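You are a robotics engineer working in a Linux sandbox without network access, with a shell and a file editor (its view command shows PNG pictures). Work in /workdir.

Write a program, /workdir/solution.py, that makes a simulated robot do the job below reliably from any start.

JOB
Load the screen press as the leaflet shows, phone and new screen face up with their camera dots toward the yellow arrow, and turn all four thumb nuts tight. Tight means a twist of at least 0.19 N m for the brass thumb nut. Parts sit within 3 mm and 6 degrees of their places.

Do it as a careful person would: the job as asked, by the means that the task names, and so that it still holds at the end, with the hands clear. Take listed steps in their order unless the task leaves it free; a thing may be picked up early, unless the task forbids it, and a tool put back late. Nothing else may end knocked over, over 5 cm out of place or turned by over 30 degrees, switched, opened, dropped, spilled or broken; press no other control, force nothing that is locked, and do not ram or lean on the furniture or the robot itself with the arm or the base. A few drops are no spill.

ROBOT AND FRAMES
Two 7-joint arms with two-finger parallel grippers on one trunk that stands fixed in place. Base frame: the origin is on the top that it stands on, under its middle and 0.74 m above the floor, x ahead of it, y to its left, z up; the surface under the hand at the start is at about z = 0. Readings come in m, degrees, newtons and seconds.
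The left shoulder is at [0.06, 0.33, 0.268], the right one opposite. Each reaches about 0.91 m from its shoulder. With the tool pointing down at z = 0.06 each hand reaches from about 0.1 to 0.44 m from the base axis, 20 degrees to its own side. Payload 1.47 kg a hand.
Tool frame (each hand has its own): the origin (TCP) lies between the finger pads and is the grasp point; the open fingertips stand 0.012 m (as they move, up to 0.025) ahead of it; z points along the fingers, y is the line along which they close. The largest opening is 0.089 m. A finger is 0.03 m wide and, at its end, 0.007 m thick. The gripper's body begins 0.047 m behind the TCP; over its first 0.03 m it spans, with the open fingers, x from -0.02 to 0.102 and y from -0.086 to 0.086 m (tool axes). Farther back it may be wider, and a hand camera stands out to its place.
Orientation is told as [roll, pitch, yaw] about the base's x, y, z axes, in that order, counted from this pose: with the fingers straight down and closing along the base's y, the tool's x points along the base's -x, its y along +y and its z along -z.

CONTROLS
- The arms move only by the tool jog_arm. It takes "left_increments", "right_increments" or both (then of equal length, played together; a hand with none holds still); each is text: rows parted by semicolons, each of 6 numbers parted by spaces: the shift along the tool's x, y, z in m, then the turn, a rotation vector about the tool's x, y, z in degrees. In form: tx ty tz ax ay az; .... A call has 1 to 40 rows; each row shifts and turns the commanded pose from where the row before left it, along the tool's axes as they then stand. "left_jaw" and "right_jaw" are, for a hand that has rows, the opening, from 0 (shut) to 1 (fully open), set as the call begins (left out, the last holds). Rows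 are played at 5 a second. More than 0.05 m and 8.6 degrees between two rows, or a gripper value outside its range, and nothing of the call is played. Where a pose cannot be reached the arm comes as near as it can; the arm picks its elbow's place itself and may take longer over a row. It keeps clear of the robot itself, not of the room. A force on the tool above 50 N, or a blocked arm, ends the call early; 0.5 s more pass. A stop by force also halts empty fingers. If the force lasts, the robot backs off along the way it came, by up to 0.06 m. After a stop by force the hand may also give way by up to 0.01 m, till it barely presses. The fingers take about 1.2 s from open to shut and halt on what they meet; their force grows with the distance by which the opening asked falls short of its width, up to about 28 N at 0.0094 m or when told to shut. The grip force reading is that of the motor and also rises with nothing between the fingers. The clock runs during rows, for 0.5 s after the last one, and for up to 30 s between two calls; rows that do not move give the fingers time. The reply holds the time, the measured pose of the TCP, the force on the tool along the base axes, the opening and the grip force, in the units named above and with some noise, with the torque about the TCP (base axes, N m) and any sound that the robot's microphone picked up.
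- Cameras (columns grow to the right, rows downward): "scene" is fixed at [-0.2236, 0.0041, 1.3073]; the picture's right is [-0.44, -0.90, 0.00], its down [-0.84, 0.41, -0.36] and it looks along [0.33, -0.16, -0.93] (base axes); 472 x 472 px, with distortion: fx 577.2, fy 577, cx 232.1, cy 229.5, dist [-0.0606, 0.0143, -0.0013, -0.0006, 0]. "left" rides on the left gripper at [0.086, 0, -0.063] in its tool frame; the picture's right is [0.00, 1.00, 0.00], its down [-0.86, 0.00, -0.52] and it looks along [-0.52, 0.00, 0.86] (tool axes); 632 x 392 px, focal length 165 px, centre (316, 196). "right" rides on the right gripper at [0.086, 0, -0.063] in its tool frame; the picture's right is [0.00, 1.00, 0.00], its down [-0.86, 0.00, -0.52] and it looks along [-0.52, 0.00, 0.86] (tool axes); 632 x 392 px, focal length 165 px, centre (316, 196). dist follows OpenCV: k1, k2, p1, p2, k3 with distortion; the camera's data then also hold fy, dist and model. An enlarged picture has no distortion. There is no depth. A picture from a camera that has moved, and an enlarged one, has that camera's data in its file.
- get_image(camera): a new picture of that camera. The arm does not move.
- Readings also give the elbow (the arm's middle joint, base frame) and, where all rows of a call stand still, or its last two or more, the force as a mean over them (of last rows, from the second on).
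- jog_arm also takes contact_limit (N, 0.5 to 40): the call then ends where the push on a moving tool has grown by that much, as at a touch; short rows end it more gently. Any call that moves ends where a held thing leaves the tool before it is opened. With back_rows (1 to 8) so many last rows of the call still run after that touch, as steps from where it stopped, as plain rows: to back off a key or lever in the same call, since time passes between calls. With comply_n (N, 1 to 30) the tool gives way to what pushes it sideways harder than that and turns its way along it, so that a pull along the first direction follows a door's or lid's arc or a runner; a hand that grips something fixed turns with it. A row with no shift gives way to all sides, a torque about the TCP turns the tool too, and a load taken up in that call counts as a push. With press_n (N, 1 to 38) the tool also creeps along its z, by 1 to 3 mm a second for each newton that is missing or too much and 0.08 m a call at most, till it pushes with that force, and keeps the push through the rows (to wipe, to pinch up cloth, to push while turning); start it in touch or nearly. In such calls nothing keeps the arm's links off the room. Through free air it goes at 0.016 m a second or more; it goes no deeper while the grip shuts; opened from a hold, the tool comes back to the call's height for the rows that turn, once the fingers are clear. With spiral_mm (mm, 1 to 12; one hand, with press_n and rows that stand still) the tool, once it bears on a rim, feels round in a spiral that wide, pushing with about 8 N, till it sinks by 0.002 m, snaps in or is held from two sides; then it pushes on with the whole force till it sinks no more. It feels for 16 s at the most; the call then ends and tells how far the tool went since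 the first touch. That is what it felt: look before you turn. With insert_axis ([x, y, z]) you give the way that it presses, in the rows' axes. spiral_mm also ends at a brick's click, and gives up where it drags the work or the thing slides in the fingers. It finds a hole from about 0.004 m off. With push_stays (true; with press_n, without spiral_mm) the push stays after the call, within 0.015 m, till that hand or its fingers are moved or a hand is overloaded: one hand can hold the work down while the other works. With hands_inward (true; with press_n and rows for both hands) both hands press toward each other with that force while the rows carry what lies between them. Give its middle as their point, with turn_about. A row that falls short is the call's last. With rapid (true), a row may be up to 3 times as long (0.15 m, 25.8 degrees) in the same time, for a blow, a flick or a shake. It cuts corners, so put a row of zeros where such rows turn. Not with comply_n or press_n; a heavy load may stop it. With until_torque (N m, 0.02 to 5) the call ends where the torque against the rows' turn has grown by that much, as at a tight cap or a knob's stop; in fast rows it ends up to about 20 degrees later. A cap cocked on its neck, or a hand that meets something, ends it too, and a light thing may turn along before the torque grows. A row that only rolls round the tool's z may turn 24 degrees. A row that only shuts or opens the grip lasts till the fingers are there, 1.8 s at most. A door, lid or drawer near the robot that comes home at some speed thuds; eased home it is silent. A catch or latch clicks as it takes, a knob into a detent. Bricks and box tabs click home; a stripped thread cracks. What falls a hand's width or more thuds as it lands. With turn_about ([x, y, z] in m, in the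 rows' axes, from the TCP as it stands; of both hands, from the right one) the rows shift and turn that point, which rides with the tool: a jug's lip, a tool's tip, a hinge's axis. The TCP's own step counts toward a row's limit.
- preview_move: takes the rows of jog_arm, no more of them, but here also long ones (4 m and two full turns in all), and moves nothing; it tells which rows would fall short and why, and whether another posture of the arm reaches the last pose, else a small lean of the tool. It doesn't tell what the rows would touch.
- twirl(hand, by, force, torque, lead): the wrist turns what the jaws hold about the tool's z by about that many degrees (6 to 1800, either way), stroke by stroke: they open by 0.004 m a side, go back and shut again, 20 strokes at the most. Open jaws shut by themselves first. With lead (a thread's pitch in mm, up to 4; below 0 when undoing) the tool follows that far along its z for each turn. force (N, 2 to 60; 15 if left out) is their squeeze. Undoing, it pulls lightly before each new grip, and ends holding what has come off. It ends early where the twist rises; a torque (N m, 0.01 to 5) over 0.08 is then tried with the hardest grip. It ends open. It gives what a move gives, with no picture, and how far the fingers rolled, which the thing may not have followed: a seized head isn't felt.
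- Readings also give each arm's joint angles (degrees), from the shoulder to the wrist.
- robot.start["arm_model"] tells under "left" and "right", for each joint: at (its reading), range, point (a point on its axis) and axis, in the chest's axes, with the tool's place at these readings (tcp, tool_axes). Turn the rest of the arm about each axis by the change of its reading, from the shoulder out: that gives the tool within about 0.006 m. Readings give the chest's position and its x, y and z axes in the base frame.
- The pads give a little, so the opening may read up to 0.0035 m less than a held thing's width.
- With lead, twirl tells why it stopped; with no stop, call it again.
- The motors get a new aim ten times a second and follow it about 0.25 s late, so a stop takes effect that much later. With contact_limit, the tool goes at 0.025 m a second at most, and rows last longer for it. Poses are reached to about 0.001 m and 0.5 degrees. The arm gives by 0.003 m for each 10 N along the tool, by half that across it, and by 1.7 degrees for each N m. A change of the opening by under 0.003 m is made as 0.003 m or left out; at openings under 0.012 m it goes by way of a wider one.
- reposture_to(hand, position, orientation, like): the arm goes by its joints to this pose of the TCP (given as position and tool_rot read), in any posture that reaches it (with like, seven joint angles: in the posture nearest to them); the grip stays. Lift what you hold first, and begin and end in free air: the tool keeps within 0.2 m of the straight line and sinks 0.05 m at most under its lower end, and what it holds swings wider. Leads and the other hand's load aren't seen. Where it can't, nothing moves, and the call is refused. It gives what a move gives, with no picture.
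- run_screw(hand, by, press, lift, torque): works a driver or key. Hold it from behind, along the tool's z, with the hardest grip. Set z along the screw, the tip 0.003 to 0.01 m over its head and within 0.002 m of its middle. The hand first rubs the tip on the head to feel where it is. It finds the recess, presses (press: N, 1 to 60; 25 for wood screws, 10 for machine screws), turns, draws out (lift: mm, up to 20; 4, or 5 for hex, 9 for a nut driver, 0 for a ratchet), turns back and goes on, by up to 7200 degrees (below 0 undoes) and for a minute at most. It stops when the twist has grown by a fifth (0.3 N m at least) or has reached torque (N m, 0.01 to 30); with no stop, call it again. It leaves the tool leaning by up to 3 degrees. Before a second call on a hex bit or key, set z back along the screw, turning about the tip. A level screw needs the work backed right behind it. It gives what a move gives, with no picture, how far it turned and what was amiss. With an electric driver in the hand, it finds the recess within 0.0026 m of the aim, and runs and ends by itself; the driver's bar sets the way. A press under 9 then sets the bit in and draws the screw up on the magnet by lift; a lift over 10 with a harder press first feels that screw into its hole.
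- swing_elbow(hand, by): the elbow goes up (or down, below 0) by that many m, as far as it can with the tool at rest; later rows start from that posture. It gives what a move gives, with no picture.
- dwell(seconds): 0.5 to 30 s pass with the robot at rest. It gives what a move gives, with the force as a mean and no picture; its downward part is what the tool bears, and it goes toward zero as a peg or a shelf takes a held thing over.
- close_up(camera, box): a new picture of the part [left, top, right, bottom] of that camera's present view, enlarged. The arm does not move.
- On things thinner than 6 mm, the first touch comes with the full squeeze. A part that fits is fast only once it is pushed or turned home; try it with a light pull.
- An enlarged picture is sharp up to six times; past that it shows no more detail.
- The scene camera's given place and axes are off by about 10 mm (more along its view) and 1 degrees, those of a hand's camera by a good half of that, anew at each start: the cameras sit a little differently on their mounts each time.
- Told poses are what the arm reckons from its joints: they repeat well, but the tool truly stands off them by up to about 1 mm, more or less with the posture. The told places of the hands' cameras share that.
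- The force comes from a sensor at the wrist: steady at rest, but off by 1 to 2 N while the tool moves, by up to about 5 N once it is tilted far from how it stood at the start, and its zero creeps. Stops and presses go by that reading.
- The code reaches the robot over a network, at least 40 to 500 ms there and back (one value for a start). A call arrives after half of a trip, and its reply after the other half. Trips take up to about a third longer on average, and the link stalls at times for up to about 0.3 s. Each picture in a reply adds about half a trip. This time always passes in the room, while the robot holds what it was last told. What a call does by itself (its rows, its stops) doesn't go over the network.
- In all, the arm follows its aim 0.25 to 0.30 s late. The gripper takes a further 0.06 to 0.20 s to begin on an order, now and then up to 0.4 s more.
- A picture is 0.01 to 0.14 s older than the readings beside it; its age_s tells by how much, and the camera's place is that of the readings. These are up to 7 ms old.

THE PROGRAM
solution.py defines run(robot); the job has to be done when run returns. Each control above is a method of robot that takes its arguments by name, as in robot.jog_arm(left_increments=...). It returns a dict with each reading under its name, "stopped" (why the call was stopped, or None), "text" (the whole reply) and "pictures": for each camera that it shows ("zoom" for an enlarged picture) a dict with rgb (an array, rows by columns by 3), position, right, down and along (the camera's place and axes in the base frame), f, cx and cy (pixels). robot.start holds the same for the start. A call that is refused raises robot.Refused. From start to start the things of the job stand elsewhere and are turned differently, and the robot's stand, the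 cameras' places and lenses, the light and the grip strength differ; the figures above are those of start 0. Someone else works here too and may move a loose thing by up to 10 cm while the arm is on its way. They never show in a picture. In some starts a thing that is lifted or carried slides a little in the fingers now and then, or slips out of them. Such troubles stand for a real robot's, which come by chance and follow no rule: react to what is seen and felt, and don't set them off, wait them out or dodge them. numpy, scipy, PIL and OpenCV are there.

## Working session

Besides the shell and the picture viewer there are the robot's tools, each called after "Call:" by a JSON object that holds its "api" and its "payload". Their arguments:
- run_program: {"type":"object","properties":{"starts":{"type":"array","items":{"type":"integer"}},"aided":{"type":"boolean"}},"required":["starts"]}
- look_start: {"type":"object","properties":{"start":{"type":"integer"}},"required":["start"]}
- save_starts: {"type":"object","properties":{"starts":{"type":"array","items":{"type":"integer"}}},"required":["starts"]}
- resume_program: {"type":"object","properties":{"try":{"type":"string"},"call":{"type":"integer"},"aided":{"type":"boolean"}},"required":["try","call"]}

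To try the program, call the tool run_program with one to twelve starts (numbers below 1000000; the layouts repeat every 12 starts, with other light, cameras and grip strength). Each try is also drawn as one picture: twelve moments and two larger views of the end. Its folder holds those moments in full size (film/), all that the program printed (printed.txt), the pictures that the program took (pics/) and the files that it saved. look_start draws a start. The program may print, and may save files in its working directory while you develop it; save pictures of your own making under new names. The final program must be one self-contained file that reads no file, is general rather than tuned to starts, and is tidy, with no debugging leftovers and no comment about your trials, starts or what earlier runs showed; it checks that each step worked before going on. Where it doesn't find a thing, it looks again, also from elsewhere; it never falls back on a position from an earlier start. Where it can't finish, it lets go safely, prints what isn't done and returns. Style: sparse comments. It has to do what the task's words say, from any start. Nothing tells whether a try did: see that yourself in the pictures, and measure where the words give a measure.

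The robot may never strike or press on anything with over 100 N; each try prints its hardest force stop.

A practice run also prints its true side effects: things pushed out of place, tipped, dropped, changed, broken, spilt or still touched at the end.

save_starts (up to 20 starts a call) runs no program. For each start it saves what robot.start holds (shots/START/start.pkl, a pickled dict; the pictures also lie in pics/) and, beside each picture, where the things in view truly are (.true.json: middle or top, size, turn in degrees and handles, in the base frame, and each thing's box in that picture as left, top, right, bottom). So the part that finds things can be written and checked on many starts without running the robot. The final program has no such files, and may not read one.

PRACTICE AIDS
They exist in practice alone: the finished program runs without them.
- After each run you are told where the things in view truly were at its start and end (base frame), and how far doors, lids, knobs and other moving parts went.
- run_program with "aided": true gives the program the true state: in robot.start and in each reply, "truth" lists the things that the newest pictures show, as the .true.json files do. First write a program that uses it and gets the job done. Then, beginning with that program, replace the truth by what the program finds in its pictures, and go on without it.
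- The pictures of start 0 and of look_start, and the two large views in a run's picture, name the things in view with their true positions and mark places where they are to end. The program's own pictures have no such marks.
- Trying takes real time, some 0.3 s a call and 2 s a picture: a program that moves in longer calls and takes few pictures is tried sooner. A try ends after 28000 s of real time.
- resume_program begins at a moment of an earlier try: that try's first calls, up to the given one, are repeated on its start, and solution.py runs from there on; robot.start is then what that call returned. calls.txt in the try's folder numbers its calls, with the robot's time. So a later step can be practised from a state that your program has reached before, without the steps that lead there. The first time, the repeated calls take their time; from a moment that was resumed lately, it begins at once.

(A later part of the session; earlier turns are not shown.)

```bash
cd /workdir && cmp solution.py old/final_053.py && echo same && python3 -m py_compile solution.py && echo compiles && wc -l solution.py && grep -nE "truth|open\(|imwrite|imread|pickle|np\.load|np\.save|DEV" solution.py | head
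```

```text
same
compiles
2179 solution.py
```

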